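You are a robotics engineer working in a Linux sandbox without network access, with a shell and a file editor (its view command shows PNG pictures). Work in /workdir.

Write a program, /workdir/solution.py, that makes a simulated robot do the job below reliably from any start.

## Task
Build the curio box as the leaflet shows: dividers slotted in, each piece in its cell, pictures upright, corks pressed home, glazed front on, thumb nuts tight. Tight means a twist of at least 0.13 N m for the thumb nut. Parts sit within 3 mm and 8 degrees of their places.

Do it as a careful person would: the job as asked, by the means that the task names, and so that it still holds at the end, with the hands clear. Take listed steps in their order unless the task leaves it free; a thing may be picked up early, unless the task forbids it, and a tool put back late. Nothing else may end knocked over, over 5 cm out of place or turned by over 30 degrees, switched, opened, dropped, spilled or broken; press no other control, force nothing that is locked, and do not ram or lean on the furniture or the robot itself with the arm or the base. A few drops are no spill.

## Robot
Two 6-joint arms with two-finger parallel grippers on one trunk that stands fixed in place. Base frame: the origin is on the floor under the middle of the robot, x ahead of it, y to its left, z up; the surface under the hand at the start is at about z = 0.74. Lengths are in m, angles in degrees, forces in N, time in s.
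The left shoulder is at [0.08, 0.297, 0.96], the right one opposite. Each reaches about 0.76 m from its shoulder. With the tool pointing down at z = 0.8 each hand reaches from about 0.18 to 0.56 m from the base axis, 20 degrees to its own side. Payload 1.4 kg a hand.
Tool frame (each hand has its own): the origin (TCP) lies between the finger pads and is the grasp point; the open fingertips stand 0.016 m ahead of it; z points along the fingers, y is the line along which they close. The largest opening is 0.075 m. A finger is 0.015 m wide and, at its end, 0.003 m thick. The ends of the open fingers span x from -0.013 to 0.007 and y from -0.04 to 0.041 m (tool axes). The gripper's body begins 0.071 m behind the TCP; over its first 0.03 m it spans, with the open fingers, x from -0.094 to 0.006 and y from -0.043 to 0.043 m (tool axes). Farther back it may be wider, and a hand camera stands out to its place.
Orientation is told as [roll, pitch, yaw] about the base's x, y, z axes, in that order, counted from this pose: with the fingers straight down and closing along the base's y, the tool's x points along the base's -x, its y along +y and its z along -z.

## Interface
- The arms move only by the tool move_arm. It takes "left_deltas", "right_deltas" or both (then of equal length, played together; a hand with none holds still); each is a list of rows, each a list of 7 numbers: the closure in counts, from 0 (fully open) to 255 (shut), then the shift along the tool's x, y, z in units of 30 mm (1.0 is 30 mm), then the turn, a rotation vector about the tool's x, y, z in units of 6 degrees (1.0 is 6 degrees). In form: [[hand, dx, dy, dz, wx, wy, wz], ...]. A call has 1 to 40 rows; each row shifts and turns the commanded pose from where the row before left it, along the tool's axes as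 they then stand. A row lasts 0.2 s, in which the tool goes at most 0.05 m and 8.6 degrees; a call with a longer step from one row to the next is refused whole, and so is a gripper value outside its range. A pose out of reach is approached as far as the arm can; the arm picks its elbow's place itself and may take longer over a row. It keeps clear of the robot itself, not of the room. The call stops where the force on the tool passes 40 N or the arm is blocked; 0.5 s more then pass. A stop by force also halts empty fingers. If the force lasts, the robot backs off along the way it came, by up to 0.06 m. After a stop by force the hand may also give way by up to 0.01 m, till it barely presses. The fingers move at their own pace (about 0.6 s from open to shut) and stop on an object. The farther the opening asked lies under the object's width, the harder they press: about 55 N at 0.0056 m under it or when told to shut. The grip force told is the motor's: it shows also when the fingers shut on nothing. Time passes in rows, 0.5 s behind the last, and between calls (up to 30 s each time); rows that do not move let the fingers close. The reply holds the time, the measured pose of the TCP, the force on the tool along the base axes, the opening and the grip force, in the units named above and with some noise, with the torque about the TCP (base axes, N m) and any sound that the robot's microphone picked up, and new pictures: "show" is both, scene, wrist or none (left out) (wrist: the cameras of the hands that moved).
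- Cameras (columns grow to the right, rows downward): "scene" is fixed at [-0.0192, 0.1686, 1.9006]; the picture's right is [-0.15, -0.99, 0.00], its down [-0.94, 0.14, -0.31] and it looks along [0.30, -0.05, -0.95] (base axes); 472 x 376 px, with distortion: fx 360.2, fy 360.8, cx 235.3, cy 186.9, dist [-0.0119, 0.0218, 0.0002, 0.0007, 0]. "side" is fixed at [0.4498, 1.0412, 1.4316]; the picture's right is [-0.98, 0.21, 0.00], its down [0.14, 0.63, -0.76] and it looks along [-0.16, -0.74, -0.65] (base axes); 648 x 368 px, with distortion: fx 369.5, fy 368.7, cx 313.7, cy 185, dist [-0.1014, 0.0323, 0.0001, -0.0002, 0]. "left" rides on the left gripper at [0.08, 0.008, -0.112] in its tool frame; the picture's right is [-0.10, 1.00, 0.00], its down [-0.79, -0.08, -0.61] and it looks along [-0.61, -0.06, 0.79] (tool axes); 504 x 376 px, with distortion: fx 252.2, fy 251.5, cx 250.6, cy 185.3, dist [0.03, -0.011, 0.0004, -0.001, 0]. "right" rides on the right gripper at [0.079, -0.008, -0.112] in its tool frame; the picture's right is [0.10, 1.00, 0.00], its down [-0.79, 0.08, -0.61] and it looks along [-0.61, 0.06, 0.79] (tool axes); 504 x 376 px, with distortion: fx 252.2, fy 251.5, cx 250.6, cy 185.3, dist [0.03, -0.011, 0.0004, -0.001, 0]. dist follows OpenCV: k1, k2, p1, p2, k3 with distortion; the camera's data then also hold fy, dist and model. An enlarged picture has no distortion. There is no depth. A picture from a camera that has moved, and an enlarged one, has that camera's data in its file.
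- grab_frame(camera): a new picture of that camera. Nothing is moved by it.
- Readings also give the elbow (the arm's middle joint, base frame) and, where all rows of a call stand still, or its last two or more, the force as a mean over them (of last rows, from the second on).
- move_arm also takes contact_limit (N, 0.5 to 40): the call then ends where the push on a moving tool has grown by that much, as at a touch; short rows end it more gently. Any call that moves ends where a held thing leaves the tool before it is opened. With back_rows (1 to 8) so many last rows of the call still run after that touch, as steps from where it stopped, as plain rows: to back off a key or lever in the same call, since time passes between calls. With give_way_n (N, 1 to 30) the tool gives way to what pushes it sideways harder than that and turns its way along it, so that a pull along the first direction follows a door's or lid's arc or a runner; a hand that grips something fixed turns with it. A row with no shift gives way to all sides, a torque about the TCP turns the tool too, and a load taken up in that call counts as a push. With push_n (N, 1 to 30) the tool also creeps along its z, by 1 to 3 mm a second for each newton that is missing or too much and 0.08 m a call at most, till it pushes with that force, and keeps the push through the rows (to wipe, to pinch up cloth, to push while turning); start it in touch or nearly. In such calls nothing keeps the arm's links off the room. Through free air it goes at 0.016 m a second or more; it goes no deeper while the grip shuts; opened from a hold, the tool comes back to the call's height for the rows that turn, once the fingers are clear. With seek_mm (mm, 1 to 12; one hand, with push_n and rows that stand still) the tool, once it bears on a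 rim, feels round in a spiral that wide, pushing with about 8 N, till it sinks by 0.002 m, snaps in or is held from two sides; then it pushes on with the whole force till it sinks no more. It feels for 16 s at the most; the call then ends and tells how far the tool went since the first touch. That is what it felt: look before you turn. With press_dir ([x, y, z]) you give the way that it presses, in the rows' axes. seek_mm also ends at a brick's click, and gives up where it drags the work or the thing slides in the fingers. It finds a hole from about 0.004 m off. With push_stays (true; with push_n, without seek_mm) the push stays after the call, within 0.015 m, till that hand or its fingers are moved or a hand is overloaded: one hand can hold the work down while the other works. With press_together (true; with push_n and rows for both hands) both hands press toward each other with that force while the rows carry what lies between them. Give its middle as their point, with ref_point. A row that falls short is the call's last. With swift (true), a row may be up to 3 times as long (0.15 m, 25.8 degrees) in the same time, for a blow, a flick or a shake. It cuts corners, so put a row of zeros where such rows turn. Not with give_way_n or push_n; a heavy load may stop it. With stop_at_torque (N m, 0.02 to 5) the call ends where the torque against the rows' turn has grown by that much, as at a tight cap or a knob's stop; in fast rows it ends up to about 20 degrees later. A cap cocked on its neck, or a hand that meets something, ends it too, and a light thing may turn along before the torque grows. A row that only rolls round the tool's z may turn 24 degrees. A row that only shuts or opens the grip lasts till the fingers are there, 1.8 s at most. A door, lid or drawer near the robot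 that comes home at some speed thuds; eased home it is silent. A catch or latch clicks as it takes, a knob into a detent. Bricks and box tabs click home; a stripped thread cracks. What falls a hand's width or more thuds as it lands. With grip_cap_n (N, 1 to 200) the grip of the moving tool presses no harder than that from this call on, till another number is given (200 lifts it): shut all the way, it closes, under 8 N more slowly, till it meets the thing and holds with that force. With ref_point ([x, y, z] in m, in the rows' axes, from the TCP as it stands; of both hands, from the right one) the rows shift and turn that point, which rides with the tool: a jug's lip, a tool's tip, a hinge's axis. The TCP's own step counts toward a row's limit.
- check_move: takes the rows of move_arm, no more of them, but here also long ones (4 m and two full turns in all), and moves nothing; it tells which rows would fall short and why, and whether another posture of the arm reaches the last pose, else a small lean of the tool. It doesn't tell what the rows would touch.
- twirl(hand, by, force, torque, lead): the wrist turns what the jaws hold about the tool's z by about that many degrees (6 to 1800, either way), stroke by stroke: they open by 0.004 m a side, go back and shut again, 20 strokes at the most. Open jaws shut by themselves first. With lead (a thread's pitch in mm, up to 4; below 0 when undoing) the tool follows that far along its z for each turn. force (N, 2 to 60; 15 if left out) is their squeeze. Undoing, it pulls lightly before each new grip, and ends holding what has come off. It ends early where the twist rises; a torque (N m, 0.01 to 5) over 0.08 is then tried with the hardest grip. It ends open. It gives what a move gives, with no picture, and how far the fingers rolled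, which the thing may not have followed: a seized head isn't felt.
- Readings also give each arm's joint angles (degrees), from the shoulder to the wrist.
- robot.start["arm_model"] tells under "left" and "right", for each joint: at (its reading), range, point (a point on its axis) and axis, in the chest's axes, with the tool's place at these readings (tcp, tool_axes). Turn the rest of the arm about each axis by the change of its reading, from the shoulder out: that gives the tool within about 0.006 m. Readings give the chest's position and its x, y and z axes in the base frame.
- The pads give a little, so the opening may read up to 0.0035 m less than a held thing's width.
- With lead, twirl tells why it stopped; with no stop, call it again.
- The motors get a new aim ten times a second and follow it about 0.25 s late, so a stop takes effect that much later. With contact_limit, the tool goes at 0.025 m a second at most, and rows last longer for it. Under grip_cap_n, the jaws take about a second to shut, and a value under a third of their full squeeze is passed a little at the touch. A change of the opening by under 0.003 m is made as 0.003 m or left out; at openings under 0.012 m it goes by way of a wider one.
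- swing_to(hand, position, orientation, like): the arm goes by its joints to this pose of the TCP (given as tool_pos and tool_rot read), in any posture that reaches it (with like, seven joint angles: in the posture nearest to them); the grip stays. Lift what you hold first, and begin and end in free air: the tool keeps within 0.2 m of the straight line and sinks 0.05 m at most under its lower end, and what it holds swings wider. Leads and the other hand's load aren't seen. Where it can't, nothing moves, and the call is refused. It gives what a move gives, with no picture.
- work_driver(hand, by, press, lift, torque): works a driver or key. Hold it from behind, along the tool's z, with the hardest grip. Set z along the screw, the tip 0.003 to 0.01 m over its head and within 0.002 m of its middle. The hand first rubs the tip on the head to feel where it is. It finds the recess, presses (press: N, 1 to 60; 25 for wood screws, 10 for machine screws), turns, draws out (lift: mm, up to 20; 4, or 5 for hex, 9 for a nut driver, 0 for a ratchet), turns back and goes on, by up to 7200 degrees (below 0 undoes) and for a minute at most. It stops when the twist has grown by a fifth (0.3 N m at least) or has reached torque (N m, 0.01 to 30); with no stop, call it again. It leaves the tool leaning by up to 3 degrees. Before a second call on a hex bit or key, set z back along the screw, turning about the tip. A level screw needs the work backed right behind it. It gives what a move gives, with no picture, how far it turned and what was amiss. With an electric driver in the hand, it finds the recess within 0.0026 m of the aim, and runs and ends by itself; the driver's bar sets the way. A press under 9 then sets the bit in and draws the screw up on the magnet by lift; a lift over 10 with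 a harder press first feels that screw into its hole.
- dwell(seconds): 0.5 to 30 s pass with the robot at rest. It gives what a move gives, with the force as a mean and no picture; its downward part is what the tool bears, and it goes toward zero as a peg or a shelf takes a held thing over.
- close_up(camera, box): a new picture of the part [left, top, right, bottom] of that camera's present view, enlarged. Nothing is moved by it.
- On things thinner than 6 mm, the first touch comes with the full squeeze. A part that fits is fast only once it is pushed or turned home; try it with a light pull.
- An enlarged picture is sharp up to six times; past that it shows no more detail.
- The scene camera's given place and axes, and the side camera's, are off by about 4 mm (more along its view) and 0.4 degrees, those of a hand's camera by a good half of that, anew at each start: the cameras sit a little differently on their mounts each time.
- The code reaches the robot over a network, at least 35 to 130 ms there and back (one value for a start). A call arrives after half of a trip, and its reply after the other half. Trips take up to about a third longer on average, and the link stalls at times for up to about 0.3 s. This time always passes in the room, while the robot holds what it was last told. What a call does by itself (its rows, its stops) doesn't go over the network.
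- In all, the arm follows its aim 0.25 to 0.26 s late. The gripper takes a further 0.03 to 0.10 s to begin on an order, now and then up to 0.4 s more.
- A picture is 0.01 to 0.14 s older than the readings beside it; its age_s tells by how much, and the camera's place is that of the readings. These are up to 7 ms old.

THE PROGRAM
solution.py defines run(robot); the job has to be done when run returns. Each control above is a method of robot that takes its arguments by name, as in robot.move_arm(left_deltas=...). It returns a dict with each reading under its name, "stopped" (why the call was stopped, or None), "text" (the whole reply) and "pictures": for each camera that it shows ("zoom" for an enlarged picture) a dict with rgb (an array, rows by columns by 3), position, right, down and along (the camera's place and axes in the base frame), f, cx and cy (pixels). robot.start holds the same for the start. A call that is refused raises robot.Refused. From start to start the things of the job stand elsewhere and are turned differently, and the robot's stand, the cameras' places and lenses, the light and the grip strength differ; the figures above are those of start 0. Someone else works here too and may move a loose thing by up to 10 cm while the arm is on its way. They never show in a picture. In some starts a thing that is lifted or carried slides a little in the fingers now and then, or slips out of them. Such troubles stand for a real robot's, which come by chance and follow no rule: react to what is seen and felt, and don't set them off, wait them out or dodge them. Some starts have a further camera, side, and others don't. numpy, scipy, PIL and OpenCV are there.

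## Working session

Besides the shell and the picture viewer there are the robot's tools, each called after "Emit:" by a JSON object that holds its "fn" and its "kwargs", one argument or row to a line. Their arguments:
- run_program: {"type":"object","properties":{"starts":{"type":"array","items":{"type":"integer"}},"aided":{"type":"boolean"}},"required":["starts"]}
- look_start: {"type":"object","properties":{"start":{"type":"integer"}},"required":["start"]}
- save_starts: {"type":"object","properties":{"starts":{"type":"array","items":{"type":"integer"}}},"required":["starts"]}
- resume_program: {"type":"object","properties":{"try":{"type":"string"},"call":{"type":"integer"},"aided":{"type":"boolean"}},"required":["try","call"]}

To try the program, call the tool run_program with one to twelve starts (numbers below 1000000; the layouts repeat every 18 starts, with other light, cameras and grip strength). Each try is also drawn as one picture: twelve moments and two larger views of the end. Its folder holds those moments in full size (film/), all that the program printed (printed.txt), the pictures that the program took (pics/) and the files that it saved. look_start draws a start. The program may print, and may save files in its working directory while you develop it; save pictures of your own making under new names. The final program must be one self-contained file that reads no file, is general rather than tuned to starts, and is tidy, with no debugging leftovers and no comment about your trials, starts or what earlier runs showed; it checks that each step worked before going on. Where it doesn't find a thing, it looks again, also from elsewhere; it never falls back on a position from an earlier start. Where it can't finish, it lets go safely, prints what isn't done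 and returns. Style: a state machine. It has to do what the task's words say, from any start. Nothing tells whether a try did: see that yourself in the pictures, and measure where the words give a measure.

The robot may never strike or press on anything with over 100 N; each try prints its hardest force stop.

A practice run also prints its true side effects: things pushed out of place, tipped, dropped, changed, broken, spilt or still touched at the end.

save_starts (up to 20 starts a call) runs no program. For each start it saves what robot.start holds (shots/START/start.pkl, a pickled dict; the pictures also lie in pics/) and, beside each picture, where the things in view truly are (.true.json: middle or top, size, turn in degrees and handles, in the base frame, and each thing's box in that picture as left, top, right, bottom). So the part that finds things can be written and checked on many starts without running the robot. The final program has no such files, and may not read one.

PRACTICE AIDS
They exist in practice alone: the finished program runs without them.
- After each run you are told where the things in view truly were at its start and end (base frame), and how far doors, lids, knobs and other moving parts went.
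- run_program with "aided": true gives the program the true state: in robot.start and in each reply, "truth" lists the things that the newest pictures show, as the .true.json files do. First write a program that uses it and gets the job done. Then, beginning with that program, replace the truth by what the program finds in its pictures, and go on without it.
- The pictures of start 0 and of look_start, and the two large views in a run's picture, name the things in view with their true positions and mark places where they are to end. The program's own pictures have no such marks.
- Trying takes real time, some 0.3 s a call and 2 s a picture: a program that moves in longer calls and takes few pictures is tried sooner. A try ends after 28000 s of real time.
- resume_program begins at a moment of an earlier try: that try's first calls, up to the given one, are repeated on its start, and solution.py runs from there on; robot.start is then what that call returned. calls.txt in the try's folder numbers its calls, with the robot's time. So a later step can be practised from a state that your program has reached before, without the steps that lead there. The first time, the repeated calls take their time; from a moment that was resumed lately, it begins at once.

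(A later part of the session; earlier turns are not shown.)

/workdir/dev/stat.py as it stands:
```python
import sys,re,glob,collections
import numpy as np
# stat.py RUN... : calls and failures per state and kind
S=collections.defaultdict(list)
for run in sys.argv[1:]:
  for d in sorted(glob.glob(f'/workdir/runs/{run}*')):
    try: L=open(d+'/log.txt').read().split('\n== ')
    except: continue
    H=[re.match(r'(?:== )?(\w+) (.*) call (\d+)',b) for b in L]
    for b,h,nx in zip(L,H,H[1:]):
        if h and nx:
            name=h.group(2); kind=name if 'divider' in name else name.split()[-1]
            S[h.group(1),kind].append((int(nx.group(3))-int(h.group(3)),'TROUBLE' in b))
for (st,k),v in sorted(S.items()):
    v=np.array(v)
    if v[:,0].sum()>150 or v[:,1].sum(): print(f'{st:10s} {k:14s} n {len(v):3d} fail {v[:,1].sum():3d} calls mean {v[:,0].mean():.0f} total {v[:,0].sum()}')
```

Emit:
{"fn": "run_program", "kwargs": {
  "starts": [2028,2029,2030,2031,2032,2033,2034,2035,2036,2037,2038,2039],
  "aided": true
}}

```text
start 2028: the program ran to its end; ended at 2754 s after 2365 calls; force stops 0; side effects: none; picture: runs/060_start2028/film.png
truly, at the start (base frame, m): black curio case middle [0.482, 0.132, 0.769], turned -93.0 degrees; long divider middle [0.66, -0.22, 0.762], turned -88.0 degrees; short divider middle [0.624, -0.141, 0.762], turned -88.0 degrees; short divider middle [0.629, -0.301, 0.762], turned -88.0 degrees; short divider middle [0.592, -0.222, 0.762], turned -88.0 degrees; red pigment jar middle [0.416, -0.267, 0.751], turned 21.0 degrees; blue pigment jar middle [0.342, 0.013, 0.751], turned 167.0 degrees; green pigment jar middle [0.401, -0.188, 0.751], turned -118.0 degrees; red cotton reel middle [0.445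, -0.322, 0.755], turned -151.0 degrees; black cotton reel middle [0.528, -0.104, 0.755], turned 174.0 degrees; fish picture block middle [0.353, -0.093, 0.753], turned -146.0 degrees; bee picture block middle [0.755, -0.199, 0.753], turned -73.0 degrees; watch picture block middle [0.417, -0.386, 0.753], turned 102.0 degrees; glazed front middle [0.423, 0.454, 0.753], turned -88.0 degrees; cork stopper middle [0.355, 0.109, 0.748], turned -152.0 degrees; cork stopper middle [0.351, -0.216, 0.748], turned -36.0 degrees
truly, at the end (base frame, m): black curio case middle [0.479, 0.133, 0.769], turned -94.0 degrees; long divider middle [0.479, 0.134, 0.764], turned -94.0 degrees; short divider middle [0.475, 0.07, 0.764], turned 176.0 degrees; short divider middle [0.479, 0.133, 0.764], turned 176.0 degrees; short divider middle [0.483, 0.197, 0.764], turned 176.0 degrees; red pigment jar middle [0.449, 0.168, 0.758], turned 49.0 degrees; blue pigment jar middle [0.517, 0.228, 0.758], turned -137.0 degrees; green pigment jar middle [0.505, 0.036, 0.758], turned -155.0 degrees; red cotton reel middle [0.509, 0.1, 0.761], turned -110.0 degrees; black cotton reel middle [0.441, 0.04, 0.761], turned -130.0 degrees; fish picture block middle [0.445, 0.103, 0.759], turned -94.0 degrees; bee picture block middle [0.513, 0.163, 0.759], turned -94.0 degrees; watch picture block middle [0.454, 0.232, 0.759], turned -94.0 degrees; glazed front middle [0.479, 0.134, 0.796], turned 87.0 degrees; cork stopper middle [0.517, 0.227, 0.772], turned -126.0 degrees; cork stopper middle [0.505, 0.036, 0.772], turned -65.0 degrees
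short divider: it hasn't come along
The curio box is built.

start 2029: the program ran to its end; ended at 1264 s after 1054 calls; force stops 0; side effects: curio lid is still touched; picture: runs/060_start2029/film.png
truly, at the start (base frame, m): black curio case middle [0.356, 0.094, 0.769], turned 89.0 degrees; long divider middle [0.469, -0.264, 0.762], turned -91.0 degrees; short divider middle [0.437, -0.183, 0.762], turned -91.0 degrees; short divider middle [0.433, -0.343, 0.762], turned -91.0 degrees; short divider middle [0.401, -0.262, 0.762], turned -91.0 degrees; red pigment jar middle [0.227, -0.252, 0.751], turned -71.0 degrees; blue pigment jar middle [0.193, 0.077, 0.751], turned 59.0 degrees; green pigment jar middle [0.195, -0.312, 0.751], turned -144.0 degrees; red cotton reel middle [0.296, -0.207, 0.755], turned -125.0 degrees; black cotton reel middle [0.539, -0.253, 0.755], turned -1.0 degrees; fish picture block middle [0.326, -0.109, 0.753], turned 56.0 degrees; bee picture block middle [0.278, -0.329, 0.753], turned -49.0 degrees; watch picture block middle [0.579, -0.169, 0.753], turned 68.0 degrees; glazed front middle [0.267, 0.403, 0.753], turned -93.0 degrees; cork stopper middle [0.233, -0.049, 0.748], turned -78.0 degrees; cork stopper middle [0.224, -0.097, 0.748], turned 15.0 degrees
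truly, at the end (base frame, m): black curio case middle [0.356, 0.094, 0.769], turned 89.0 degrees; long divider middle [0.356, 0.094, 0.764], turned -91.0 degrees; short divider middle [0.358, 0.159, 0.764], turned 179.0 degrees; short divider middle [0.356, 0.094, 0.764], turned -1.0 degrees; short divider middle [0.354, 0.03, 0.764], turned 179.0 degrees; red pigment jar middle [0.388, 0.062, 0.758], turned -163.0 degrees; blue pigment jar middle [0.322, 0.0, 0.758], turned 59.0 degrees; green pigment jar middle [0.326, 0.191, 0.758], turned -10.0 degrees; red cotton reel middle [0.324, 0.127, 0.761], turned -99.0 degrees; black cotton reel middle [0.39, 0.19, 0.761], turned 87.0 degrees; fish picture block middle [0.389, 0.126, 0.759], turned 89.0 degrees; bee picture block middle [0.324, 0.063, 0.759], turned 89.0 degrees; watch picture block middle [0.387, -0.002, 0.759], turned 89.0 degrees; glazed front middle [0.242, 0.481, 0.854], turned -92.0 degrees; cork stopper middle [0.326, 0.191, 0.772], turned -110.0 degrees; cork stopper middle [0.322, 0.0, 0.772], turned 29.0 degrees
red jar: sabotage
glazed front: the left arm has no free way
glazed front: the left arm has no free way
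glazed front: the left arm has no free way
glazed front: the left arm has no free way
glazed front: the left arm has no free way
glazed front: the left arm has no free way
glazed front: the left arm has no free way
glazed front: the left arm has no free way
glazed front: the left arm has no free way
glazed front: the left arm has no free way
glazed front: the left arm has no free way
glazed front: the left arm has no free way
glazed front: the left arm has no free way
glazed front: the left arm has no free way
glazed front: the left arm has no free way
glazed front: the left arm has no free way
glazed front: the left arm has no free way
glazed front: the left arm has no free way
glazed front: the left arm has no free way
glazed front: the left arm has no free way
glazed front: the left arm has no free way
glazed front: the left arm has no free way
Not done: glazed front, thumb nut, thumb nut, thumb nut, thumb nut

start 2030: the program ran to its end; ended at 2482 s after 2293 calls; force stops 0; side effects: none; picture: runs/060_start2030/film.png
truly, at the start (base frame, m): black curio case middle [0.436, 0.075, 0.769], turned 99.0 degrees; long divider middle [0.598, -0.294, 0.762], turned -91.0 degrees; short divider middle [0.566, -0.213, 0.762], turned -91.0 degrees; short divider middle [0.563, -0.373, 0.762], turned -91.0 degrees; short divider middle [0.53, -0.293, 0.762], turned -91.0 degrees; red pigment jar middle [0.398, -0.16, 0.751], turned -144.0 degrees; blue pigment jar middle [0.302, 0.078, 0.751], turned -151.0 degrees; green pigment jar middle [0.386, -0.416, 0.751], turned -27.0 degrees; red cotton reel middle [0.419, -0.216, 0.755], turned -43.0 degrees; black cotton reel middle [0.295, -0.32, 0.755], turned 39.0 degrees; fish picture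 block middle [0.371, -0.299, 0.753], turned 15.0 degrees; bee picture block middle [0.291, -0.221, 0.753], turned -157.0 degrees; watch picture block middle [0.427, -0.29, 0.753], turned -83.0 degrees; glazed front middle [0.395, 0.434, 0.753], turned -88.0 degrees; cork stopper middle [0.355, -0.215, 0.748], turned 101.0 degrees; cork stopper middle [0.298, -0.014, 0.748], turned -52.0 degrees
truly, at the end (base frame, m): black curio case middle [0.434, 0.073, 0.769], turned 98.0 degrees; long divider middle [0.434, 0.073, 0.764], turned -82.0 degrees; short divider middle [0.443, 0.009, 0.764], turned -172.0 degrees; short divider middle [0.434, 0.073, 0.764], turned 8.0 degrees; short divider middle [0.425, 0.136, 0.764], turned -172.0 degrees; red pigment jar middle [0.471, 0.046, 0.758], turned -164.0 degrees; blue pigment jar middle [0.416, -0.026, 0.758], turned 142.0 degrees; green pigment jar middle [0.389, 0.164, 0.758], turned 146.0 degrees; red cotton reel middle [0.398, 0.1, 0.761], turned 41.0 degrees; black cotton reel middle [0.452, 0.173, 0.761], turned 139.0 degrees; fish picture block middle [0.461, 0.109, 0.759], turned 98.0 degrees; bee picture block middle [0.407, 0.037, 0.759], turned 98.0 degrees; watch picture block middle [0.479, -0.017, 0.759], turned 98.0 degrees; glazed front middle [0.434, 0.072, 0.796], turned 98.0 degrees; cork stopper middle [0.416, -0.026, 0.772], turned 123.0 degrees; cork stopper middle [0.471, 0.046, 0.772], turned -13.0 degrees
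long divider: it doesn't go in
The curio box is built.

start 2031: the program ran to its end; ended at 2538 s after 2235 calls; force stops 0; side effects: none; picture: runs/060_start2031/film.png
truly, at the start (base frame, m): black curio case middle [0.416, 0.081, 0.769], turned -99.0 degrees; long divider middle [0.59, -0.3, 0.762], turned -87.0 degrees; short divider middle [0.553, -0.222, 0.762], turned -87.0 degrees; short divider middle [0.56, -0.382, 0.762], turned -87.0 degrees; short divider middle [0.522, -0.303, 0.762], turned -87.0 degrees; red pigment jar middle [0.354, -0.27, 0.751], turned 24.0 degrees; blue pigment jar middle [0.651, -0.148, 0.751], turned 75.0 degrees; green pigment jar middle [0.43, -0.442, 0.751], turned -26.0 degrees; red cotton reel middle [0.292, -0.328, 0.755], turned -157.0 degrees; black cotton reel middle [0.444, -0.286, 0.755], turned -115.0 degrees; fish picture block middle [0.427, -0.179, 0.753], turned 80.0 degrees; bee picture block middle [0.668, -0.218, 0.753], turned 126.0 degrees; watch picture block middle [0.366, -0.181, 0.753], turned 177.0 degrees; glazed front middle [0.348, 0.433, 0.753], turned -91.0 degrees; cork stopper middle [0.283, 0.049, 0.748], turned 145.0 degrees; cork stopper middle [0.286, -0.45, 0.748], turned -180.0 degrees
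truly, at the end (base frame, m): black curio case middle [0.411, 0.082, 0.769], turned -100.0 degrees; long divider middle [0.411, 0.082, 0.764], turned 80.0 degrees; short divider middle [0.4, 0.019, 0.764], turned 170.0 degrees; short divider middle [0.422, 0.145, 0.764], turned -10.0 degrees; short divider middle [0.411, 0.082, 0.764], turned -10.0 degrees; blue pigment jar middle [0.46, 0.171, 0.758], turned 140.0 degrees; green pigment jar middle [0.426, -0.017, 0.758], turned 85.0 degrees; red cotton reel middle [0.437, 0.046, 0.761], turned -36.0 degrees; black cotton reel middle [0.363, -0.006, 0.761], turned -120.0 degrees; fish picture block middle [0.374, 0.057, 0.759], turned -100.0 degrees; bee picture block middle [0.448, 0.108, 0.759], turned -100.0 degrees; watch picture block middle [0.396, 0.182, 0.759], turned -100.0 degrees; glazed front middle [0.411, 0.083, 0.796], turned 80.0 degrees; cork stopper middle [0.46, 0.171, 0.772], turned 166.0 degrees; cork stopper middle [0.426, -0.017, 0.772], turned -100.0 degrees; cork stopper middle [0.385, 0.12, 0.772], turned 95.0 degrees
The curio box is built.

start 2032: the program ran to its end; ended at 2873 s after 2229 calls; force stops 0; side effects: none; picture: runs/060_start2032/film.png
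truly, at the start (base frame, m): black curio case middle [0.485, 0.022, 0.769], turned -84.0 degrees; long divider middle [0.642, -0.321, 0.762], turned -89.0 degrees; short divider middle [0.607, -0.242, 0.762], turned -89.0 degrees; short divider middle [0.61, -0.402, 0.762], turned -89.0 degrees; short divider middle [0.574, -0.322, 0.762], turned -89.0 degrees; red pigment jar middle [0.501, -0.167, 0.751], turned -129.0 degrees; blue pigment jar middle [0.753, -0.404, 0.751], turned 83.0 degrees; green pigment jar middle [0.437, -0.294, 0.751], turned -27.0 degrees; red cotton reel middle [0.418, -0.225, 0.755], turned -122.0 degrees; black cotton reel middle [0.389, -0.336, 0.755], turned -178.0 degrees; fish picture block middle [0.365, -0.052, 0.753], turned 10.0 degrees; bee picture block middle [0.751, -0.232, 0.753], turned -161.0 degrees; watch picture block middle [0.414, -0.399, 0.753], turned -118.0 degrees; glazed front middle [0.44, 0.349, 0.753], turned -86.0 degrees; cork stopper middle [0.362, 0.105, 0.748], turned 36.0 degrees; cork stopper middle [0.37, -0.108, 0.748], turned 19.0 degrees
truly, at the end (base frame, m): black curio case middle [0.486, 0.019, 0.769], turned -84.0 degrees; long divider middle [0.486, 0.019, 0.764], turned 96.0 degrees; short divider middle [0.486, 0.019, 0.764], turned 6.0 degrees; short divider middle [0.493, -0.045, 0.764], turned 6.0 degrees; short divider middle [0.48, 0.082, 0.764], turned 6.0 degrees; blue pigment jar middle [0.509, 0.118, 0.758], turned -166.0 degrees; green pigment jar middle [0.528, -0.073, 0.758], turned -21.0 degrees; red cotton reel middle [0.521, -0.009, 0.761], turned -130.0 degrees; black cotton reel middle [0.464, -0.079, 0.761], turned -172.0 degrees; fish picture block middle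 [0.458, -0.016, 0.759], turned -84.0 degrees; bee picture block middle [0.515, 0.054, 0.759], turned -84.0 degrees; watch picture block middle [0.445, 0.112, 0.759], turned -84.0 degrees; glazed front middle [0.487, 0.018, 0.796], turned 96.0 degrees; cork stopper middle [0.509, 0.118, 0.772], turned 25.0 degrees; cork stopper middle [0.452, 0.048, 0.772], turned 9.0 degrees; cork stopper middle [0.528, -0.073, 0.772], turned 18.0 degrees
The curio box is built.

start 2033: the program ran to its end; ended at 882 s after 896 calls; force stops 0; side effects: none; picture: runs/060_start2033/film.png
truly, at the start (base frame, m): black curio case middle [0.48, 0.125, 0.769], turned -89.0 degrees; long divider middle [0.651, -0.195, 0.762], turned -90.0 degrees; short divider middle [0.617, -0.115, 0.762], turned -90.0 degrees; short divider middle [0.617, -0.275, 0.762], turned -90.0 degrees; short divider middle [0.583, -0.195, 0.762], turned -90.0 degrees; red pigment jar middle [0.371, -0.031, 0.751], turned 69.0 degrees; blue pigment jar middle [0.366, -0.106, 0.751], turned -175.0 degrees; green pigment jar middle [0.365, 0.03, 0.751], turned 134.0 degrees; red cotton reel middle [0.4, -0.214, 0.755], turned -140.0 degrees; black cotton reel middle [0.48, -0.343, 0.755], turned 164.0 degrees; fish picture block middle [0.716, -0.329, 0.753], turned -158.0 degrees; bee picture block middle [0.454, -0.275, 0.753], turned -103.0 degrees; watch picture block middle [0.755, -0.119, 0.753], turned 147.0 degrees; glazed front middle [0.417, 0.466, 0.753], turned -86.0 degrees; cork stopper middle [0.351, 0.091, 0.748], turned 147.0 degrees; cork stopper middle [0.338, -0.239, 0.748], turned -5.0 degrees
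truly, at the end (base frame, m): black curio case middle [0.48, 0.125, 0.769], turned -89.0 degrees; long divider middle [0.48, 0.126, 0.764], turned -89.0 degrees; short divider middle [0.481, 0.061, 0.764], turned -179.0 degrees; short divider middle [0.48, 0.125, 0.764], turned -179.0 degrees; short divider middle [0.48, 0.19, 0.764], turned -179.0 degrees; red pigment jar middle [0.448, 0.158, 0.758], turned 129.0 degrees; blue pigment jar middle [0.512, 0.222, 0.758], turned -114.0 degrees; green pigment jar middle [0.513, 0.03, 0.758], turned 165.0 degrees; red cotton reel middle [0.513, 0.094, 0.761], turned 147.0 degrees; black cotton reel middle [0.449, 0.03, 0.761], turned 165.0 degrees; fish picture block middle [0.716, -0.329, 0.753], turned -158.0 degrees; bee picture block middle [0.454, -0.275, 0.753], turned -103.0 degrees; watch picture block middle [0.696, -0.197, 0.753], turned 138.0 degrees; glazed front middle [0.417, 0.466, 0.753], turned -86.0 degrees; cork stopper middle [0.512, 0.222, 0.772], turned 176.0 degrees; cork stopper middle [0.513, 0.03, 0.772], turned -34.0 degrees
watch block: it is out of reach
watch block: it is out of reach
watch block: it is out of reach
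watch block: it is out of reach
watch block: it is out of reach
watch block: it is out of reach
Not done: watch block, bee block, fish block, glazed front, thumb nut, thumb nut, thumb nut, thumb nut

start 2034: the program ran to its end; ended at 2146 s after 1766 calls; force stops 0; side effects: none; picture: runs/060_start2034/film.png
truly, at the start (base frame, m): black curio case middle [0.34, 0.237, 0.769], turned -96.0 degrees; long divider middle [0.501, -0.095, 0.762], turned -90.0 degrees; short divider middle [0.467, -0.015, 0.762], turned -90.0 degrees; short divider middle [0.467, -0.175, 0.762], turned -90.0 degrees; short divider middle [0.433, -0.095, 0.762], turned -90.0 degrees; red pigment jar middle [0.199, 0.138, 0.751], turned -116.0 degrees; blue pigment jar middle [0.271, -0.177, 0.751], turned -17.0 degrees; green pigment jar middle [0.292, -0.305, 0.751], turned -122.0 degrees; red cotton reel middle [0.189, 0.007, 0.755], turned 137.0 degrees; black cotton reel middle [0.343, -0.164, 0.755], turned -175.0 degrees; fish picture block middle [0.322, 0.033, 0.753], turned -164.0 degrees; bee picture block middle [0.585, -0.002, 0.753], turned 110.0 degrees; watch picture block middle [0.367, -0.059, 0.753], turned -81.0 degrees; glazed front middle [0.285, 0.56, 0.753], turned -90.0 degrees; cork stopper middle [0.211, 0.083, 0.748], turned -7.0 degrees; cork stopper middle [0.204, 0.272, 0.748], turned 49.0 degrees
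truly, at the end (base frame, m): black curio case middle [0.335, 0.237, 0.769], turned -93.0 degrees; long divider middle [0.335, 0.237, 0.764], turned -93.0 degrees; short divider middle [0.338, 0.301, 0.764], turned -3.0 degrees; short divider middle [0.331, 0.173, 0.764], turned 177.0 degrees; short divider middle [0.335, 0.237, 0.764], turned -3.0 degrees; red pigment jar middle [0.305, 0.27, 0.758], turned -27.0 degrees; blue pigment jar middle [0.372, 0.332, 0.758], turned 55.0 degrees; green pigment jar middle [0.362, 0.14, 0.758], turned 25.0 degrees; red cotton reel middle [0.366, 0.204, 0.761], turned 149.0 degrees; black cotton reel middle [0.298, 0.143, 0.761], turned -117.0 degrees; fish picture block middle [0.302, 0.207, 0.759], turned -93.0 degrees; bee picture block middle [0.369, 0.268, 0.759], turned -93.0 degrees; watch picture block middle [0.308, 0.334, 0.759], turned -93.0 degrees; glazed front middle [0.335, 0.238, 0.796], turned 87.0 degrees; cork stopper middle [0.305, 0.27, 0.772], turned 20.0 degrees; cork stopper middle [0.362, 0.14, 0.772], turned 31.0 degrees
The curio box is built.

start 2035: the program ran to its end; ended at 2679 s after 2142 calls; force stops 0; side effects: none; picture: runs/060_start2035/film.png
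truly, at the start (base frame, m): black curio case middle [0.492, 0.011, 0.769], turned -91.0 degrees; long divider middle [0.685, -0.329, 0.762], turned -99.0 degrees; short divider middle [0.664, -0.245, 0.762], turned -99.0 degrees; short divider middle [0.64, -0.403, 0.762], turned -99.0 degrees; short divider middle [0.618, -0.318, 0.762], turned -99.0 degrees; red pigment jar middle [0.36, -0.479, 0.751], turned 126.0 degrees; blue pigment jar middle [0.368, 0.02, 0.751], turned -31.0 degrees; green pigment jar middle [0.337, -0.392, 0.751], turned 176.0 degrees; red cotton reel middle [0.518, -0.185, 0.755], turned 83.0 degrees; black cotton reel middle [0.354, -0.227, 0.755], turned -13.0 degrees; fish picture block middle [0.465, -0.174, 0.753], turned 86.0 degrees; bee picture block middle [0.499, -0.348, 0.753], turned -162.0 degrees; watch picture block middle [0.42, -0.24, 0.753], turned -70.0 degrees; glazed front middle [0.434, 0.337, 0.753], turned -87.0 degrees; cork stopper middle [0.518, -0.278, 0.748], turned -124.0 degrees; cork stopper middle [0.41, -0.358, 0.748], turned 156.0 degrees
truly, at the end (base frame, m): black curio case middle [0.491, 0.007, 0.769], turned -90.0 degrees; long divider middle [0.491, 0.007, 0.764], turned -90.0 degrees; short divider middle [0.491, -0.057, 0.764], turned 180.0 degrees; short divider middle [0.491, 0.007, 0.764], turned 180.0 degrees; short divider middle [0.492, 0.071, 0.764], turned 180.0 degrees; blue pigment jar middle [0.524, 0.103, 0.758], turned 30.0 degrees; red cotton reel middle [0.523, -0.025, 0.761], turned 67.0 degrees; black cotton reel middle [0.459, -0.088, 0.761], turned -27.0 degrees; fish picture block middle [0.459, -0.024, 0.759], turned -90.0 degrees; bee picture block middle [0.522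, 0.04, 0.759], turned -90.0 degrees; watch picture block middle [0.46, 0.104, 0.759], turned -90.0 degrees; glazed front middle [0.492, 0.006, 0.796], turned 90.0 degrees; cork stopper middle [0.46, 0.04, 0.772], turned -80.0 degrees; cork stopper middle [0.523, -0.088, 0.772], turned -160.0 degrees; cork stopper middle [0.524, 0.103, 0.772], turned 179.0 degrees; thumb nut middle [0.558, 0.138, 0.794], turned -99.0 degrees
The curio box is built.

start 2036: the program ran to its end; ended at 2400 s after 2123 calls; force stops 0; side effects: none; picture: runs/060_start2036/film.png
truly, at the start (base frame, m): black curio case middle [0.401, 0.146, 0.769], turned -90.0 degrees; long divider middle [0.551, -0.195, 0.762], turned -90.0 degrees; short divider middle [0.517, -0.115, 0.762], turned -90.0 degrees; short divider middle [0.517, -0.275, 0.762], turned -90.0 degrees; short divider middle [0.483, -0.195, 0.762], turned -90.0 degrees; red pigment jar middle [0.262, 0.016, 0.751], turned -115.0 degrees; blue pigment jar middle [0.617, -0.306, 0.751], turned 141.0 degrees; green pigment jar middle [0.261, -0.293, 0.751], turned -92.0 degrees; red cotton reel middle [0.322, -0.086, 0.755], turned -12.0 degrees; black cotton reel middle [0.238, -0.227, 0.755], turned -1.0 degrees; fish picture block middle [0.386, -0.096, 0.753], turned -7.0 degrees; bee picture block middle [0.635, -0.077, 0.753], turned -47.0 degrees; watch picture block middle [0.418, -0.369, 0.753], turned -19.0 degrees; glazed front middle [0.33, 0.453, 0.753], turned -89.0 degrees; cork stopper middle [0.332, -0.138, 0.748], turned 33.0 degrees; cork stopper middle [0.431, -0.192, 0.748], turned -149.0 degrees
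truly, at the end (base frame, m): black curio case middle [0.402, 0.147, 0.769], turned -89.0 degrees; long divider middle [0.401, 0.147, 0.764], turned -89.0 degrees; short divider middle [0.402, 0.147, 0.764], turned -179.0 degrees; short divider middle [0.403, 0.083, 0.764], turned -179.0 degrees; short divider middle [0.4, 0.211, 0.764], turned 1.0 degrees; red pigment jar middle [0.369, 0.179, 0.758], turned -53.0 degrees; blue pigment jar middle [0.432, 0.244, 0.758], turned -102.0 degrees; green pigment jar middle [0.435, 0.053, 0.758], turned -90.0 degrees; red cotton reel middle [0.435, 0.116, 0.761], turned 50.0 degrees; black cotton reel middle [0.372, 0.051, 0.761], turned -89.0 degrees; fish picture block middle [0.371, 0.115, 0.759], turned -89.0 degrees; bee picture block middle [0.433, 0.18, 0.759], turned -89.0 degrees; watch picture block middle [0.367, 0.242, 0.759], turned -89.0 degrees; glazed front middle [0.402, 0.147, 0.796], turned 91.0 degrees; cork stopper middle [0.432, 0.244, 0.772], turned 94.0 degrees; cork stopper middle [0.369, 0.179, 0.772], turned -104.0 degrees
fish block: the right arm stopped: stopped in row 3 (right hand): the held thing left the tool; the commanded pose is now the measured one
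The curio box is built.

start 2037: the program ran to its end; ended at 809 s after 869 calls; force stops 0; side effects: none; picture: runs/060_start2037/film.png
truly, at the start (base frame, m): black curio case middle [0.453, 0.036, 0.769], turned -97.0 degrees; long divider middle [0.645, -0.341, 0.762], turned -90.0 degrees; short divider middle [0.611, -0.261, 0.762], turned -90.0 degrees; short divider middle [0.611, -0.421, 0.762], turned -90.0 degrees; short divider middle [0.577, -0.342, 0.762], turned -90.0 degrees; red pigment jar middle [0.383, -0.154, 0.751], turned 0.0 degrees; blue pigment jar middle [0.438, -0.166, 0.751], turned -58.0 degrees; green pigment jar middle [0.451, -0.406, 0.751], turned 170.0 degrees; red cotton reel middle [0.497, -0.222, 0.755], turned -67.0 degrees; black cotton reel middle [0.493, -0.154, 0.755], turned 38.0 degrees; fish picture block middle [0.723, -0.283, 0.753], turned -20.0 degrees; bee picture block middle [0.426, -0.33, 0.753], turned 118.0 degrees; watch picture block middle [0.484, -0.348, 0.753], turned -178.0 degrees; glazed front middle [0.426, 0.37, 0.753], turned -92.0 degrees; cork stopper middle [0.386, -0.21, 0.748], turned 67.0 degrees; cork stopper middle [0.328, -0.079, 0.748], turned -18.0 degrees
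truly, at the end (base frame, m): black curio case middle [0.453, 0.036, 0.769], turned -97.0 degrees; long divider middle [0.453, 0.037, 0.764], turned 83.0 degrees; short divider middle [0.453, 0.037, 0.764], turned -7.0 degrees; short divider middle [0.445, -0.027, 0.764], turned -7.0 degrees; short divider middle [0.461, 0.1, 0.764], turned -7.0 degrees; red pigment jar middle [0.425, 0.073, 0.758], turned 53.0 degrees; blue pigment jar middle [0.498, 0.128, 0.758], turned -5.0 degrees; red cotton reel middle [0.481, 0.001, 0.761], turned -73.0 degrees; black cotton reel middle [0.409, -0.054, 0.761], turned 104.0 degrees; fish picture block middle [0.723, -0.283, 0.753], turned -20.0 degrees; bee picture block middle [0.426, -0.33, 0.753], turned 118.0 degrees; watch picture block middle [0.434, 0.135, 0.759], turned -97.0 degrees; glazed front middle [0.426, 0.37, 0.753], turned -92.0 degrees; cork stopper middle [0.473, -0.062, 0.772], turned 89.0 degrees; cork stopper middle [0.498, 0.128, 0.772], turned 35.0 degrees; cork stopper middle [0.425, 0.073, 0.772], turned 178.0 degrees
watch block: the left arm stopped: stopped in row 2 (left hand): the held thing left the tool; the commanded pose is now the measured one
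watch block: it is out of reach
watch block: it is out of reach
watch block: it is out of reach
watch block: it is out of reach
watch block: it is out of reach
watch block: it is out of reach
watch block: it is out of reach
Not done: watch block, bee block, fish block, glazed front, thumb nut, thumb nut, thumb nut, thumb nut

start 2038: the program ran to its end; ended at 2672 s after 2485 calls; force stops 0; side effects: none; picture: runs/060_start2038/film.png
truly, at the start (base frame, m): black curio case middle [0.522, 0.135, 0.769], turned -89.0 degrees; long divider middle [0.713, -0.172, 0.762], turned -83.0 degrees; short divider middle [0.669, -0.097, 0.762], turned -83.0 degrees; short divider middle [0.689, -0.256, 0.762], turned -83.0 degrees; short divider middle [0.645, -0.181, 0.762], turned -83.0 degrees; red pigment jar middle [0.411, 0.155, 0.751], turned 84.0 degrees; blue pigment jar middle [0.357, -0.145, 0.751], turned 59.0 degrees; green pigment jar middle [0.551, -0.33, 0.751], turned -77.0 degrees; red cotton reel middle [0.403, -0.264, 0.755], turned -17.0 degrees; black cotton reel middle [0.539, -0.231, 0.755], turned -162.0 degrees; fish picture block middle [0.496, -0.063, 0.753], turned -65.0 degrees; bee picture block middle [0.786, -0.137, 0.753], turned 161.0 degrees; watch picture block middle [0.494, -0.152, 0.753], turned 55.0 degrees; glazed front middle [0.478, 0.522, 0.753], turned -91.0 degrees; cork stopper middle [0.559, -0.184, 0.748], turned -151.0 degrees; cork stopper middle [0.4, -0.058, 0.748], turned 110.0 degrees
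truly, at the end (base frame, m): black curio case middle [0.516, 0.131, 0.769], turned -93.0 degrees; long divider middle [0.517, 0.131, 0.764], turned -93.0 degrees; short divider middle [0.517, 0.131, 0.764], turned 177.0 degrees; short divider middle [0.521, 0.195, 0.764], turned 177.0 degrees; short divider middle [0.513, 0.067, 0.764], turned 177.0 degrees; red pigment jar middle [0.487, 0.165, 0.758], turned 97.0 degrees; blue pigment jar middle [0.555, 0.225, 0.758], turned 131.0 degrees; red cotton reel middle [0.547, 0.098, 0.761], turned 71.0 degrees; black cotton reel middle [0.478, 0.037, 0.761], turned -169.0 degrees; fish picture block middle [0.482, 0.102, 0.759], turned -93.0 degrees; bee picture block middle [0.55, 0.162, 0.759], turned -93.0 degrees; watch picture block middle [0.491, 0.23, 0.759], turned -93.0 degrees; glazed front middle [0.517, 0.132, 0.796], turned 87.0 degrees; cork stopper middle [0.543, 0.034, 0.772], turned -154.0 degrees; cork stopper middle [0.555, 0.225, 0.772], turned 152.0 degrees; cork stopper middle [0.487, 0.165, 0.772], turned 98.0 degrees
The curio box is built.

start 2039: the program ran to its end; ended at 2751 s after 2257 calls; force stops 0; side effects: none; picture: runs/060_start2039/film.png
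truly, at the start (base frame, m): black curio case middle [0.498, 0.092, 0.769], turned -90.0 degrees; long divider middle [0.642, -0.26, 0.762], turned -89.0 degrees; short divider middle [0.606, -0.18, 0.762], turned -89.0 degrees; short divider middle [0.609, -0.34, 0.762], turned -89.0 degrees; short divider middle [0.574, -0.261, 0.762], turned -89.0 degrees; red pigment jar middle [0.461, -0.345, 0.751], turned 47.0 degrees; blue pigment jar middle [0.362, 0.075, 0.751], turned 46.0 degrees; green pigment jar middle [0.751, -0.175, 0.751], turned -155.0 degrees; red cotton reel middle [0.39, -0.249, 0.755], turned 129.0 degrees; black cotton reel middle [0.362, -0.371, 0.755], turned -178.0 degrees; fish picture block middle [0.359, -0.009, 0.753], turned 78.0 degrees; bee picture block middle [0.701, -0.366, 0.753], turned -109.0 degrees; watch picture block middle [0.467, -0.427, 0.753], turned -23.0 degrees; glazed front middle [0.43, 0.418, 0.753], turned -91.0 degrees; cork stopper middle [0.444, -0.096, 0.748], turned -72.0 degrees; cork stopper middle [0.384, -0.316, 0.748], turned -100.0 degrees
truly, at the end (base frame, m): black curio case middle [0.496, 0.092, 0.769], turned -91.0 degrees; long divider middle [0.496, 0.092, 0.764], turned -91.0 degrees; short divider middle [0.495, 0.028, 0.764], turned 179.0 degrees; short divider middle [0.496, 0.092, 0.764], turned 179.0 degrees; short divider middle [0.497, 0.156, 0.764], turned 179.0 degrees; red pigment jar middle [0.465, 0.125, 0.758], turned 91.0 degrees; blue pigment jar middle [0.531, 0.187, 0.758], turned 89.0 degrees; green pigment jar middle [0.527, -0.004, 0.758], turned -124.0 degrees; red cotton reel middle [0.528, 0.06, 0.761], turned 173.0 degrees; black cotton reel middle [0.463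, -0.003, 0.761], turned -164.0 degrees; fish picture block middle [0.464, 0.061, 0.759], turned -91.0 degrees; bee picture block middle [0.529, 0.124, 0.759], turned -91.0 degrees; watch picture block middle [0.466, 0.189, 0.759], turned -91.0 degrees; glazed front middle [0.497, 0.093, 0.796], turned 89.0 degrees; cork stopper middle [0.531, 0.187, 0.772], turned -28.0 degrees; cork stopper middle [0.527, -0.004, 0.772], turned -22.0 degrees
cork: the right arm stopped: stopped in row 9 (right hand): the arm was blocked (hand on something outside); the commanded pose is now the measured one
cork: the right arm stopped: stopped in row 9 (right hand): the arm was blocked (hand on something outside); the commanded pose is now the measured one
cork: the right arm stopped: stopped in row 9 (right hand): the arm was blocked (hand on something outside); the commanded pose is now the measured one
The curio box is built.
```

```bash
cd /workdir; echo '{"max": 120}' > dev/config.json; python3 dev/stat.py 060; grep -l CRASH runs/060*/log.txt; L() { grep -v -e kept -e "head pan" runs/060_start$1/log.txt; }; echo; L 2037 | awk '/== choose watch|== approach watch/{f=1} f' | head -70 | cut -c1-190; echo; L 2033 | awk '/== choose .*reel/{n++} n>=2' | head -60 | cut -c1-190
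```

```text
approach   block          n  59 fail   0 calls mean 4 total 265
approach   cork           n  37 fail   0 calls mean 5 total 177
approach   jar            n  46 fail   0 calls mean 5 total 218
approach   nut            n  39 fail   0 calls mean 4 total 170
approach   short divider  n  51 fail   0 calls mean 4 total 193
calibrate  long divider   n  12 fail   0 calls mean 33 total 399
grip       block          n  49 fail   0 calls mean 11 total 518
grip       cork           n  36 fail   0 calls mean 10 total 359
grip       jar            n  43 fail   0 calls mean 10 total 433
grip       nut            n  38 fail   0 calls mean 11 total 400
grip       reel           n  27 fail   0 calls mean 10 total 262
grip       short divider  n  40 fail   1 calls mean 7 total 288
insert     block          n  32 fail   2 calls mean 19 total 620
insert     cork           n  36 fail   0 calls mean 24 total 857
insert     front          n  10 fail   1 calls mean 38 total 382
insert     jar            n  37 fail   1 calls mean 22 total 823
insert     long divider   n  13 fail   1 calls mean 60 total 783
insert     nut            n  36 fail   0 calls mean 24 total 863
insert     reel           n  24 fail   0 calls mean 21 total 502
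insert     short divider  n  39 fail   0 calls mean 52 total 2018
press      cork           n  39 fail   3 calls mean 15 total 589
put_down   block          n  17 fail   0 calls mean 10 total 170
recover    front          n  20 fail  20 calls mean 0 total 1
shift      short divider  n  11 fail   0 calls mean 15 total 165
start_nut  nut            n  36 fail   0 calls mean 258 total 9278
survey     block          n  13 fail   0 calls mean 16 total 210
survey     long divider   n  13 fail   0 calls mean 18 total 233

== approach watch block call 687 t 704 cpu 96 mem 255
  locate watch block ((watch block 0.88 [-2.5 2.5]))
  hover 0.41 66 [-1.4 -2.7 0.1 | 0.0 -0.0 2.3]
  close 0.94 116 [2.3 3.3 1.4 | 0.1 0.1 0.3]
== grip watch block call 691 t 709 cpu 96 mem 255
  at grip [-0.5 -0.3 0.6 | -0.2 -0.1 -0.3] [0.1 -0.3 0.3]
  shut 39.30 33.30 [0.5 0.2 1.2 | -0.2 -0.1 -0.3] [-0.8 0.3 -0.1]
  held 0.99 89 [0.9 0.1 -0.4 | 0.3 0.1 -0.3] ideal [0.4 0.1 -1.6 | 0.3 0.3 -0.3]
  held 0.97 89 [0.1 -0.4 -0.1 | 0.0 0.2 0.1] ideal [0.4 -0.3 -1.7 | 0.4 0.4 -0.2]
== put_down watch block call 702 t 718 cpu 96 mem 255
  down [0.2 0.4 0.5 | 0.1 0.0 -0.1] [-0.9 -1.9 3.8]
== choose watch block call 712 t 730 cpu 96 mem 255
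  route [334.3 91.7] (2.95 insert left 10.00 0.00 -0.00 [431.2 135.5])
== approach watch block call 713 t 730 cpu 96 mem 255
  locate watch block ((watch block 0.82 [-0.0 -1.2]))
  hover 0.52 56 [-3.3 -0.0 0.0 | -0.0 0.0 -0.3]
  close 0.77 111 [2.8 1.4 -2.3 | -0.0 0.0 0.0]
== grip watch block call 718 t 741 cpu 97 mem 255
  at grip [0.5 -0.6 0.2 | -0.0 0.0 0.2] [0.4 -0.9 0.1]
  shut 29.40 34.00 [3.1 0.0 1.2 | -0.1 0.2 0.1] [-1.0 0.0 0.4]
  held 0.94 79 [1.0 -0.1 -2.6 | 0.1 0.0 -0.1] ideal [-2.1 -0.1 -3.8 | 0.1 -0.2 -0.1]
  held 0.94 78 [0.0 0.3 -0.1 | 0.0 -0.0 0.0] ideal [-2.1 0.2 -3.9 | 0.1 -0.2 -0.1]
== insert watch block call 727 t 749 cpu 97 mem 255
  over [0.1 0.9 0.3 | -0.3 -0.0 -0.1] (0.83 708)
  in hand 1.00 [0.0 -0.2 -0.0 | -0.0 0.1 -0.0]
  look [2.3 -1.7 65.5 | 0.0 -0.2 -0.4] (0.84 707) [-1.7 0.1 0.0]
  look [2.0 0.2 21.8 | 0.4 0.1 -0.3] (0.83 510) [0.1 0.5 1.4]
  look [-0.7 0.1 9.4 | -0.0 -0.2 -0.0] (0.82 459) [0.0 -0.9 0.3]
  look [-0.4 -1.4 8.4 | -0.2 -0.1 0.4] (0.83 444) [-5.4 1.1 1.0]
  look [0.2 -0.3 9.9 | 0.1 0.0 0.1] (0.83 464) [0.1 0.2 0.7]
  look [0.3 0.3 1.3 | 0.2 -0.0 0.1] (0.83 407) [-2.6 0.7 0.6]
  look [0.4 0.5 0.1 | 0.1 -0.2 0.1] (0.82 403) [-0.8 0.0 3.0]
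    TEXT 747 stopped in row 2 (left hand): the held thing left the tool; the commanded pose is now the measured one
TROUBLE watch block the left arm stopped: stopped in row 2 (left hand): the held thing left the tool; the commanded pose is now the measured one
== recover watch block call 747 t 768 cpu 99 mem 255
  in step True [-1.6 -0.2 0.8 | -0.2 -0.3 0.1]
== survey watch block call 750 t 774 cpu 99 mem 255
find_case 0.79 0.76 [-1.1 -0.5 -0.0 | 0.0 -0.0 0.0] [-0.1 0.1 -0.0 | 0.0 -0.0 0.0]
assign 6 () [0.6 1.0 1.0]
== choose watch block call 766 t 774 cpu 103 mem 266
  route [431.2 135.6] None
== survey watch block call 767 t 774 cpu 103 mem 266
find_case 0.80 0.76 [-1.1 -0.4 -0.0 | 0.0 -0.0 -0.0] [-0.0 0.0 -0.0 | 0.0 -0.0 -0.0]
assign 6 () [0.6 1.0 1.0]
== choose watch block call 783 t 774 cpu 107 mem 266
  route [431.2 135.6] None
== survey watch block call 784 t 774 cpu 107 mem 266
find_case 0.80 0.76 [-1.1 -0.4 -0.0 | 0.0 -0.0 0.0] [0.0 -0.0 -0.0 | 0.0 -0.0 0.0]
assign 6 () [0.6 1.0 1.0]
== choose watch block call 800 t 774 cpu 111 mem 266
  route [431.2 135.6] None
== survey watch block call 801 t 774 cpu 111 mem 266
find_case 0.80 0.75 [-1.1 -0.5 -0.0 | 0.0 -0.0 0.0] [0.0 -0.0 -0.0 | 0.0 -0.0 0.0]
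assign 6 () [0.6 1.0 1.0]
== choose watch block call 817 t 774 cpu 115 mem 266
  route [431.2 135.6] None
== survey watch block call 818 t 774 cpu 116 mem 266
find_case 0.80 0.76 [-1.1 -0.5 -0.0 | 0.0 -0.0 -0.0] [0.0 -0.0 -0.0 | 0.0 -0.0 -0.0]
assign 6 () [0.6 1.0 1.0]
== choose watch block call 834 t 774 cpu 119 mem 266
  route [431.2 135.6] None
== survey watch block call 835 t 774 cpu 120 mem 266
find_case 0.80 0.76 [-1.1 -0.5 -0.0 | -0.0 -0.0 0.0] [0.0 -0.0 -0.0 | -0.0 -0.0 0.0]
assign 6 () [0.6 1.0 1.0]
== choose watch block call 851 t 774 cpu 123 mem 266
  route [431.2 135.6] None
== survey watch block call 852 t 774 cpu 124 mem 266
find_case 0.80 0.76 [-1.1 -0.4 -0.0 | 0.0 -0.0 -0.0] [-0.0 0.0 -0.0 | 0.0 -0.0 -0.0]
assign 6 () [0.6 1.0 1.0]
== choose watch block call 868 t 774 cpu 128 mem 266

== choose red reel call 736 t 766 cpu 93 mem 267
  route [478.5 -339.0] (3.27 insert right 20.00 -3.76 0.00 [447.2 32.2])
== approach black reel call 737 t 766 cpu 94 mem 267
  locate black reel ((black reel 0.99 [-1.5 -4.5]))
  hover 0.94 88 [0.4 0.4 0.6 | -0.0 -0.0 -0.0]
  hover 0.95 88 [-1.1 -4.1 0.6 | -0.0 -0.0 -0.0]
  close 0.88 145 [-0.3 -0.0 0.4 | -0.1 -0.0 -0.0]
  thread 1062 ([59.6 54.0 50.6] [175.6 136.9 98.4]) -0.15
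== grip black reel call 741 t 772 cpu 95 mem 267
  at grip [0.0 0.0 0.2 | -0.1 -0.1 -0.1] [1.4 -0.5 0.3]
  shut 23.80 34.80 [-0.1 -0.1 0.3 | 0.1 -0.1 -0.0] [-0.8 0.2 0.8]
  held 0.97 117 [0.3 -0.5 -0.3 | 0.2 0.2 -0.1] ideal [0.4 -0.5 -0.6 | 0.2 0.3 -0.1]
  held 1.00 120 [0.0 -0.0 0.1 | 0.0 0.1 -0.0] ideal [0.4 -0.5 -0.5 | 0.3 0.4 -0.1]
== insert black reel call 752 t 782 cpu 95 mem 267
  over [-0.0 -0.1 0.1 | 0.1 -0.1 -0.1] (0.86 699)
  in hand 1.00 [-0.0 -0.0 -0.0 | -0.0 0.1 0.0]
  look [0.3 -0.0 64.2 | 0.3 -0.1 0.1] (0.86 698) [1.9 0.7 0.4]
  look [3.5 -1.4 38.3 | 0.5 -0.1 0.1] (0.86 602) [-0.4 0.0 0.3]
  look [0.0 0.1 26.1 | -0.1 -0.1 -0.2] (0.84 535) [1.0 0.5 1.1]
  look [-0.2 0.1 17.4 | -0.2 0.0 -0.2] (0.82 480) [-1.2 -1.4 -0.1]
  look [0.2 0.4 0.1 | -0.3 -0.3 -0.2] (0.82 419) [1.3 1.3 1.4]
== check black reel call 768 t 799 cpu 97 mem 267
  offset 0.99 108 [-0.2 -0.5 0.4 | 0.2 -0.1 0.0] (0.84 667)
  true ([94.4 -32.7 21.0] tilt 0 yaw -106.00 (0.75 0.78) case [3.5 1.8 0.0 | 0.0 0.0 0.4])
== choose black reel call 770 t 799 cpu 97 mem 267
  route [752.8 -114.3] (22.75 drag right 65.00 2.11 65.00 [711.8 -143.0])
== approach watch block call 771 t 799 cpu 104 mem 267
  locate watch block ((watch block 0.86 [-1.3 2.5]))
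  hover 0.48 66 [-1.8 -2.5 0.0 | 0.0 -0.0 0.0]
  close 0.87 116 [0.2 2.4 -1.2 | -0.0 0.0 0.0]
== drag watch block call 775 t 811 cpu 105 mem 267
  true ([755.0 -119.0 753.0] 0 147.00)
  at drag [-0.4 8.4 -2.9 | -0.3 0.1 0.1] [-3.5 0.2 1.6]
  touch [1.8 0.2 -0.5] [1.2 -0.9 2.1] ([756.0 -119.0 753.0] 1 147.00)
  pulled [-37.4 -23.5 0.0] [2.2 1.5 0.9] ([720.0 -139.0 753.0] 0 146.00)
  dragged ([719.0 -139.0 753.0] 0 146.00)
== choose watch block call 786 t 822 cpu 105 mem 267
  route [714.6 -141.6] (9.41 drag right 68.00 9.70 53.41 [694.8 -208.8])
== approach watch block call 787 t 822 cpu 108 mem 267
  locate watch block ((watch block 0.94 [-0.0 -6.2]))
  hover 0.58 71 [-1.8 -0.3 -0.3 | 0.0 0.0 -0.7]
  close 0.79 129 [1.9 1.5 0.5 | 0.1 -0.0 -0.5]
== drag watch block call 791 t 829 cpu 108 mem 267
  true ([719.0 -139.0 753.0] 0 146.00)
  at drag [-3.7 7.9 -3.1 | -0.3 -0.3 -0.1] [3.7 -0.1 -1.0]
  touch [1.5 -0.8 -2.5] [0.1 0.0 3.2] ([719.0 -139.0 753.0] 1 146.00)
  pulled [-20.0 -66.0 -1.2] [2.2 0.6 1.0] ([696.0 -197.0 753.0] 0 137.00)
  dragged ([696.0 -197.0 753.0] 0 138.00)
== choose watch block call 803 t 841 cpu 109 mem 267
  route [695.7 -202.4] (15.27 stage right 48.00 8.17 -0.00 [420.0 -60.0])
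== approach watch block call 804 t 841 cpu 110 mem 267
  locate watch block ((watch block 0.91 [5.7 -5.6]))
  hover 0.55 66 [-1.1 -1.3 0.1 | -0.0 -0.0 1.0]
  close 0.55 128 [-0.5 1.4 -0.5 | -0.0 0.0 -1.5]
  close 0.62 128 [-1.1 0.7 0.2 | 0.1 0.0 -1.5]
== choose watch block call 809 t 848 cpu 110 mem 267
  route [694.5 -195.8] None
== survey watch block call 810 t 848 cpu 111 mem 267
find_case 0.79 0.77 [-1.8 -0.3 0.0 | 0.0 0.0 -0.0] [-0.0 0.0 0.0 | 0.0 0.0 -0.0]
assign 7 () [1.0 1.0 1.0]
```

```bash
cd /workdir && L() { grep -v -e kept -e "head pan" runs/060_start$1/log.txt; }; L 2029 | awk '/== approach glazed/{f=1} f' | head -30 | cut -c1-190; L 2029 | grep -B3 "== approach glazed" | cut -c1-190;  echo; L 2036 | grep -B14 -A22 "TROUBLE fish" | cut -c1-190; echo;  L 2029 | grep -A40 SABOTAGE | cut -c1-150 | grep -v -e search -e assign
```

```text
== approach glazed front call 1045 t 1252 cpu 121 mem 265
  hover 0.82 199 [-2.5 -1.9 1.6 | -0.0 0.0 0.6]
== grip glazed front call 1048 t 1257 cpu 121 mem 265
  at grip [0.9 -0.1 0.0 | -0.0 0.1 -0.1] [-0.6 -1.3 0.7]
  shut 19.00 55.00 [0.7 -0.1 0.2 | -0.1 0.1 -0.3] [1.3 0.9 1.0]
== insert glazed front call 1053 t 1263 cpu 121 mem 265
TROUBLE glazed front the left arm has no free way
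== recover glazed front call 1053 t 1263 cpu 121 mem 265
TROUBLE glazed front the left arm has no free way
== recover glazed front call 1054 t 1264 cpu 121 mem 265
TROUBLE glazed front the left arm has no free way
== recover glazed front call 1054 t 1264 cpu 122 mem 265
TROUBLE glazed front the left arm has no free way
== recover glazed front call 1054 t 1264 cpu 122 mem 265
TROUBLE glazed front the left arm has no free way
== recover glazed front call 1054 t 1264 cpu 122 mem 265
TROUBLE glazed front the left arm has no free way
== recover glazed front call 1054 t 1264 cpu 123 mem 265
TROUBLE glazed front the left arm has no free way
== recover glazed front call 1054 t 1264 cpu 123 mem 265
TROUBLE glazed front the left arm has no free way
== recover glazed front call 1054 t 1264 cpu 123 mem 265
TROUBLE glazed front the left arm has no free way
== recover glazed front call 1054 t 1264 cpu 124 mem 265
TROUBLE glazed front the left arm has no free way
== recover glazed front call 1054 t 1264 cpu 124 mem 265
TROUBLE glazed front the left arm has no free way
== recover glazed front call 1054 t 1264 cpu 124 mem 265
TROUBLE glazed front the left arm has no free way
== recover glazed front call 1054 t 1264 cpu 125 mem 265
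  true ([32.6 -32.4 19.0] tilt 0 yaw 0.00 (0.75 0.77) case [-0.7 1.3 0.0 | 0.0 0.0 -0.2])
== choose fish block call 1044 t 1252 cpu 120 mem 265
  route [246.0 483.7] (3.48 insert left 10.00 1.91 0.00 [357.3 94.6])
== approach glazed front call 1045 t 1252 cpu 121 mem 265

  at grip [-0.2 0.6 0.1 | 0.2 -0.1 0.1] [0.7 0.0 0.0]
  shut 29.30 33.90 [1.7 1.4 1.6 | -0.3 0.4 0.2] [-0.7 -0.3 0.4]
  held 0.99 77 [-0.2 -0.0 0.1 | 0.1 0.3 -0.0] ideal [-1.9 -0.0 -1.5 | 0.1 -0.1 -0.0]
  held 0.96 77 [-0.2 0.2 0.3 | 0.0 0.1 0.0] ideal [-2.1 0.2 -1.2 | 0.1 0.0 0.0]
== insert fish block call 912 t 999 cpu 102 mem 253
  over [-0.2 0.3 0.2 | 0.2 -0.1 0.0] (0.88 738)
  in hand 0.99 [0.3 -0.2 -0.4 | 0.0 -0.0 0.0]
  look [2.9 -0.2 64.7 | -0.2 0.1 0.4] (0.87 738) [-1.4 -1.6 0.1]
  look [1.5 1.3 21.6 | 0.3 0.2 0.3] (0.87 583) [-1.0 -0.8 0.4]
  look [-0.3 -0.7 10.6 | -0.2 0.2 -0.3] (0.86 543) [1.5 2.0 0.9]
  look [0.1 0.5 9.0 | -0.0 -0.0 0.2] (0.86 539) [-0.7 -1.9 0.3]
  look [-0.1 0.5 0.7 | 0.0 0.0 0.2] (0.87 466) [0.6 2.0 0.1]
  look [-0.7 0.8 -0.2 | 0.2 0.0 0.3] (0.85 452) [0.9 0.7 1.4]
    TEXT 930 stopped in row 3 (right hand): the held thing left the tool; the commanded pose is now the measured one
TROUBLE fish block the right arm stopped: stopped in row 3 (right hand): the held thing left the tool; the commanded pose is now the measured one
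== recover fish block call 930 t 1020 cpu 104 mem 253
  in step True [-0.0 -0.0 0.4 | 0.5 0.2 -0.2]
== survey fish block call 933 t 1028 cpu 104 mem 253
find_case 0.76 0.76 [-1.2 -3.0 -0.0 | 0.0 -0.0 0.9] [-0.0 0.7 -0.0 | 0.0 -0.0 -0.1]
assign 4 () [0.6 1.0 1.0]
== choose fish block call 950 t 1028 cpu 108 mem 266
  route [368.7 113.9] (7.63 insert left 10.00 0.00 0.00 [368.7 113.9])
== approach fish block call 951 t 1028 cpu 108 mem 266
  hover 0.96 55 [0.6 1.2 -0.1 | -0.0 0.0 0.9]
  close 0.98 84 [-0.6 -0.2 0.7 | 0.0 -0.0 -0.0]
== grip fish block call 955 t 1039 cpu 108 mem 266
  at grip [-0.5 -0.1 0.4 | 0.1 -0.1 -0.0] [-0.6 0.2 2.3]
  shut 29.30 33.90 [0.5 0.1 0.9 | -0.3 0.2 -0.0] [-1.2 -0.1 1.6]
  held 0.59 81 [1.4 0.2 0.1 | 0.2 0.1 0.2] ideal [0.9 0.2 -0.7 | 0.2 -0.0 0.2]
  held 1.00 83 [0.1 -0.1 -0.0 | 0.1 0.0 0.1] ideal [1.0 0.1 -0.7 | 0.3 -0.0 0.2]
== insert fish block call 966 t 1048 cpu 109 mem 266
  over [0.1 -0.7 -0.4 | 0.2 -0.1 0.1] (0.86 720)
  in hand 0.99 [-0.0 0.1 -0.1 | 0.0 -0.0 0.0]
  look [-0.3 0.5 58.8 | -0.5 0.6 0.6] (0.86 718) [0.7 -0.9 -1.3]
  look [1.6 1.0 19.0 | 0.5 0.5 0.5] (0.88 560) [-0.1 -1.0 1.0]
  look [-0.5 1.6 7.8 | 0.0 0.0 -0.2] (0.87 534) [-0.5 0.1 1.1]
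  look [0.0 -0.2 9.3 | -0.2 -0.2 -0.3] (0.86 536) [0.0 0.4 0.1]

SABOTAGE
TROUBLE red jar sabotage
== recover red jar call 436 t 473 cpu 60 mem 258
== survey red jar call 438 t 480 cpu 60 mem 258
find_case 0.84 0.88 [-0.6 1.2 -0.0 | 0.0 0.0 -0.0] [0.2 -0.0 -0.0 | 0.0 0.0 -0.0]
```

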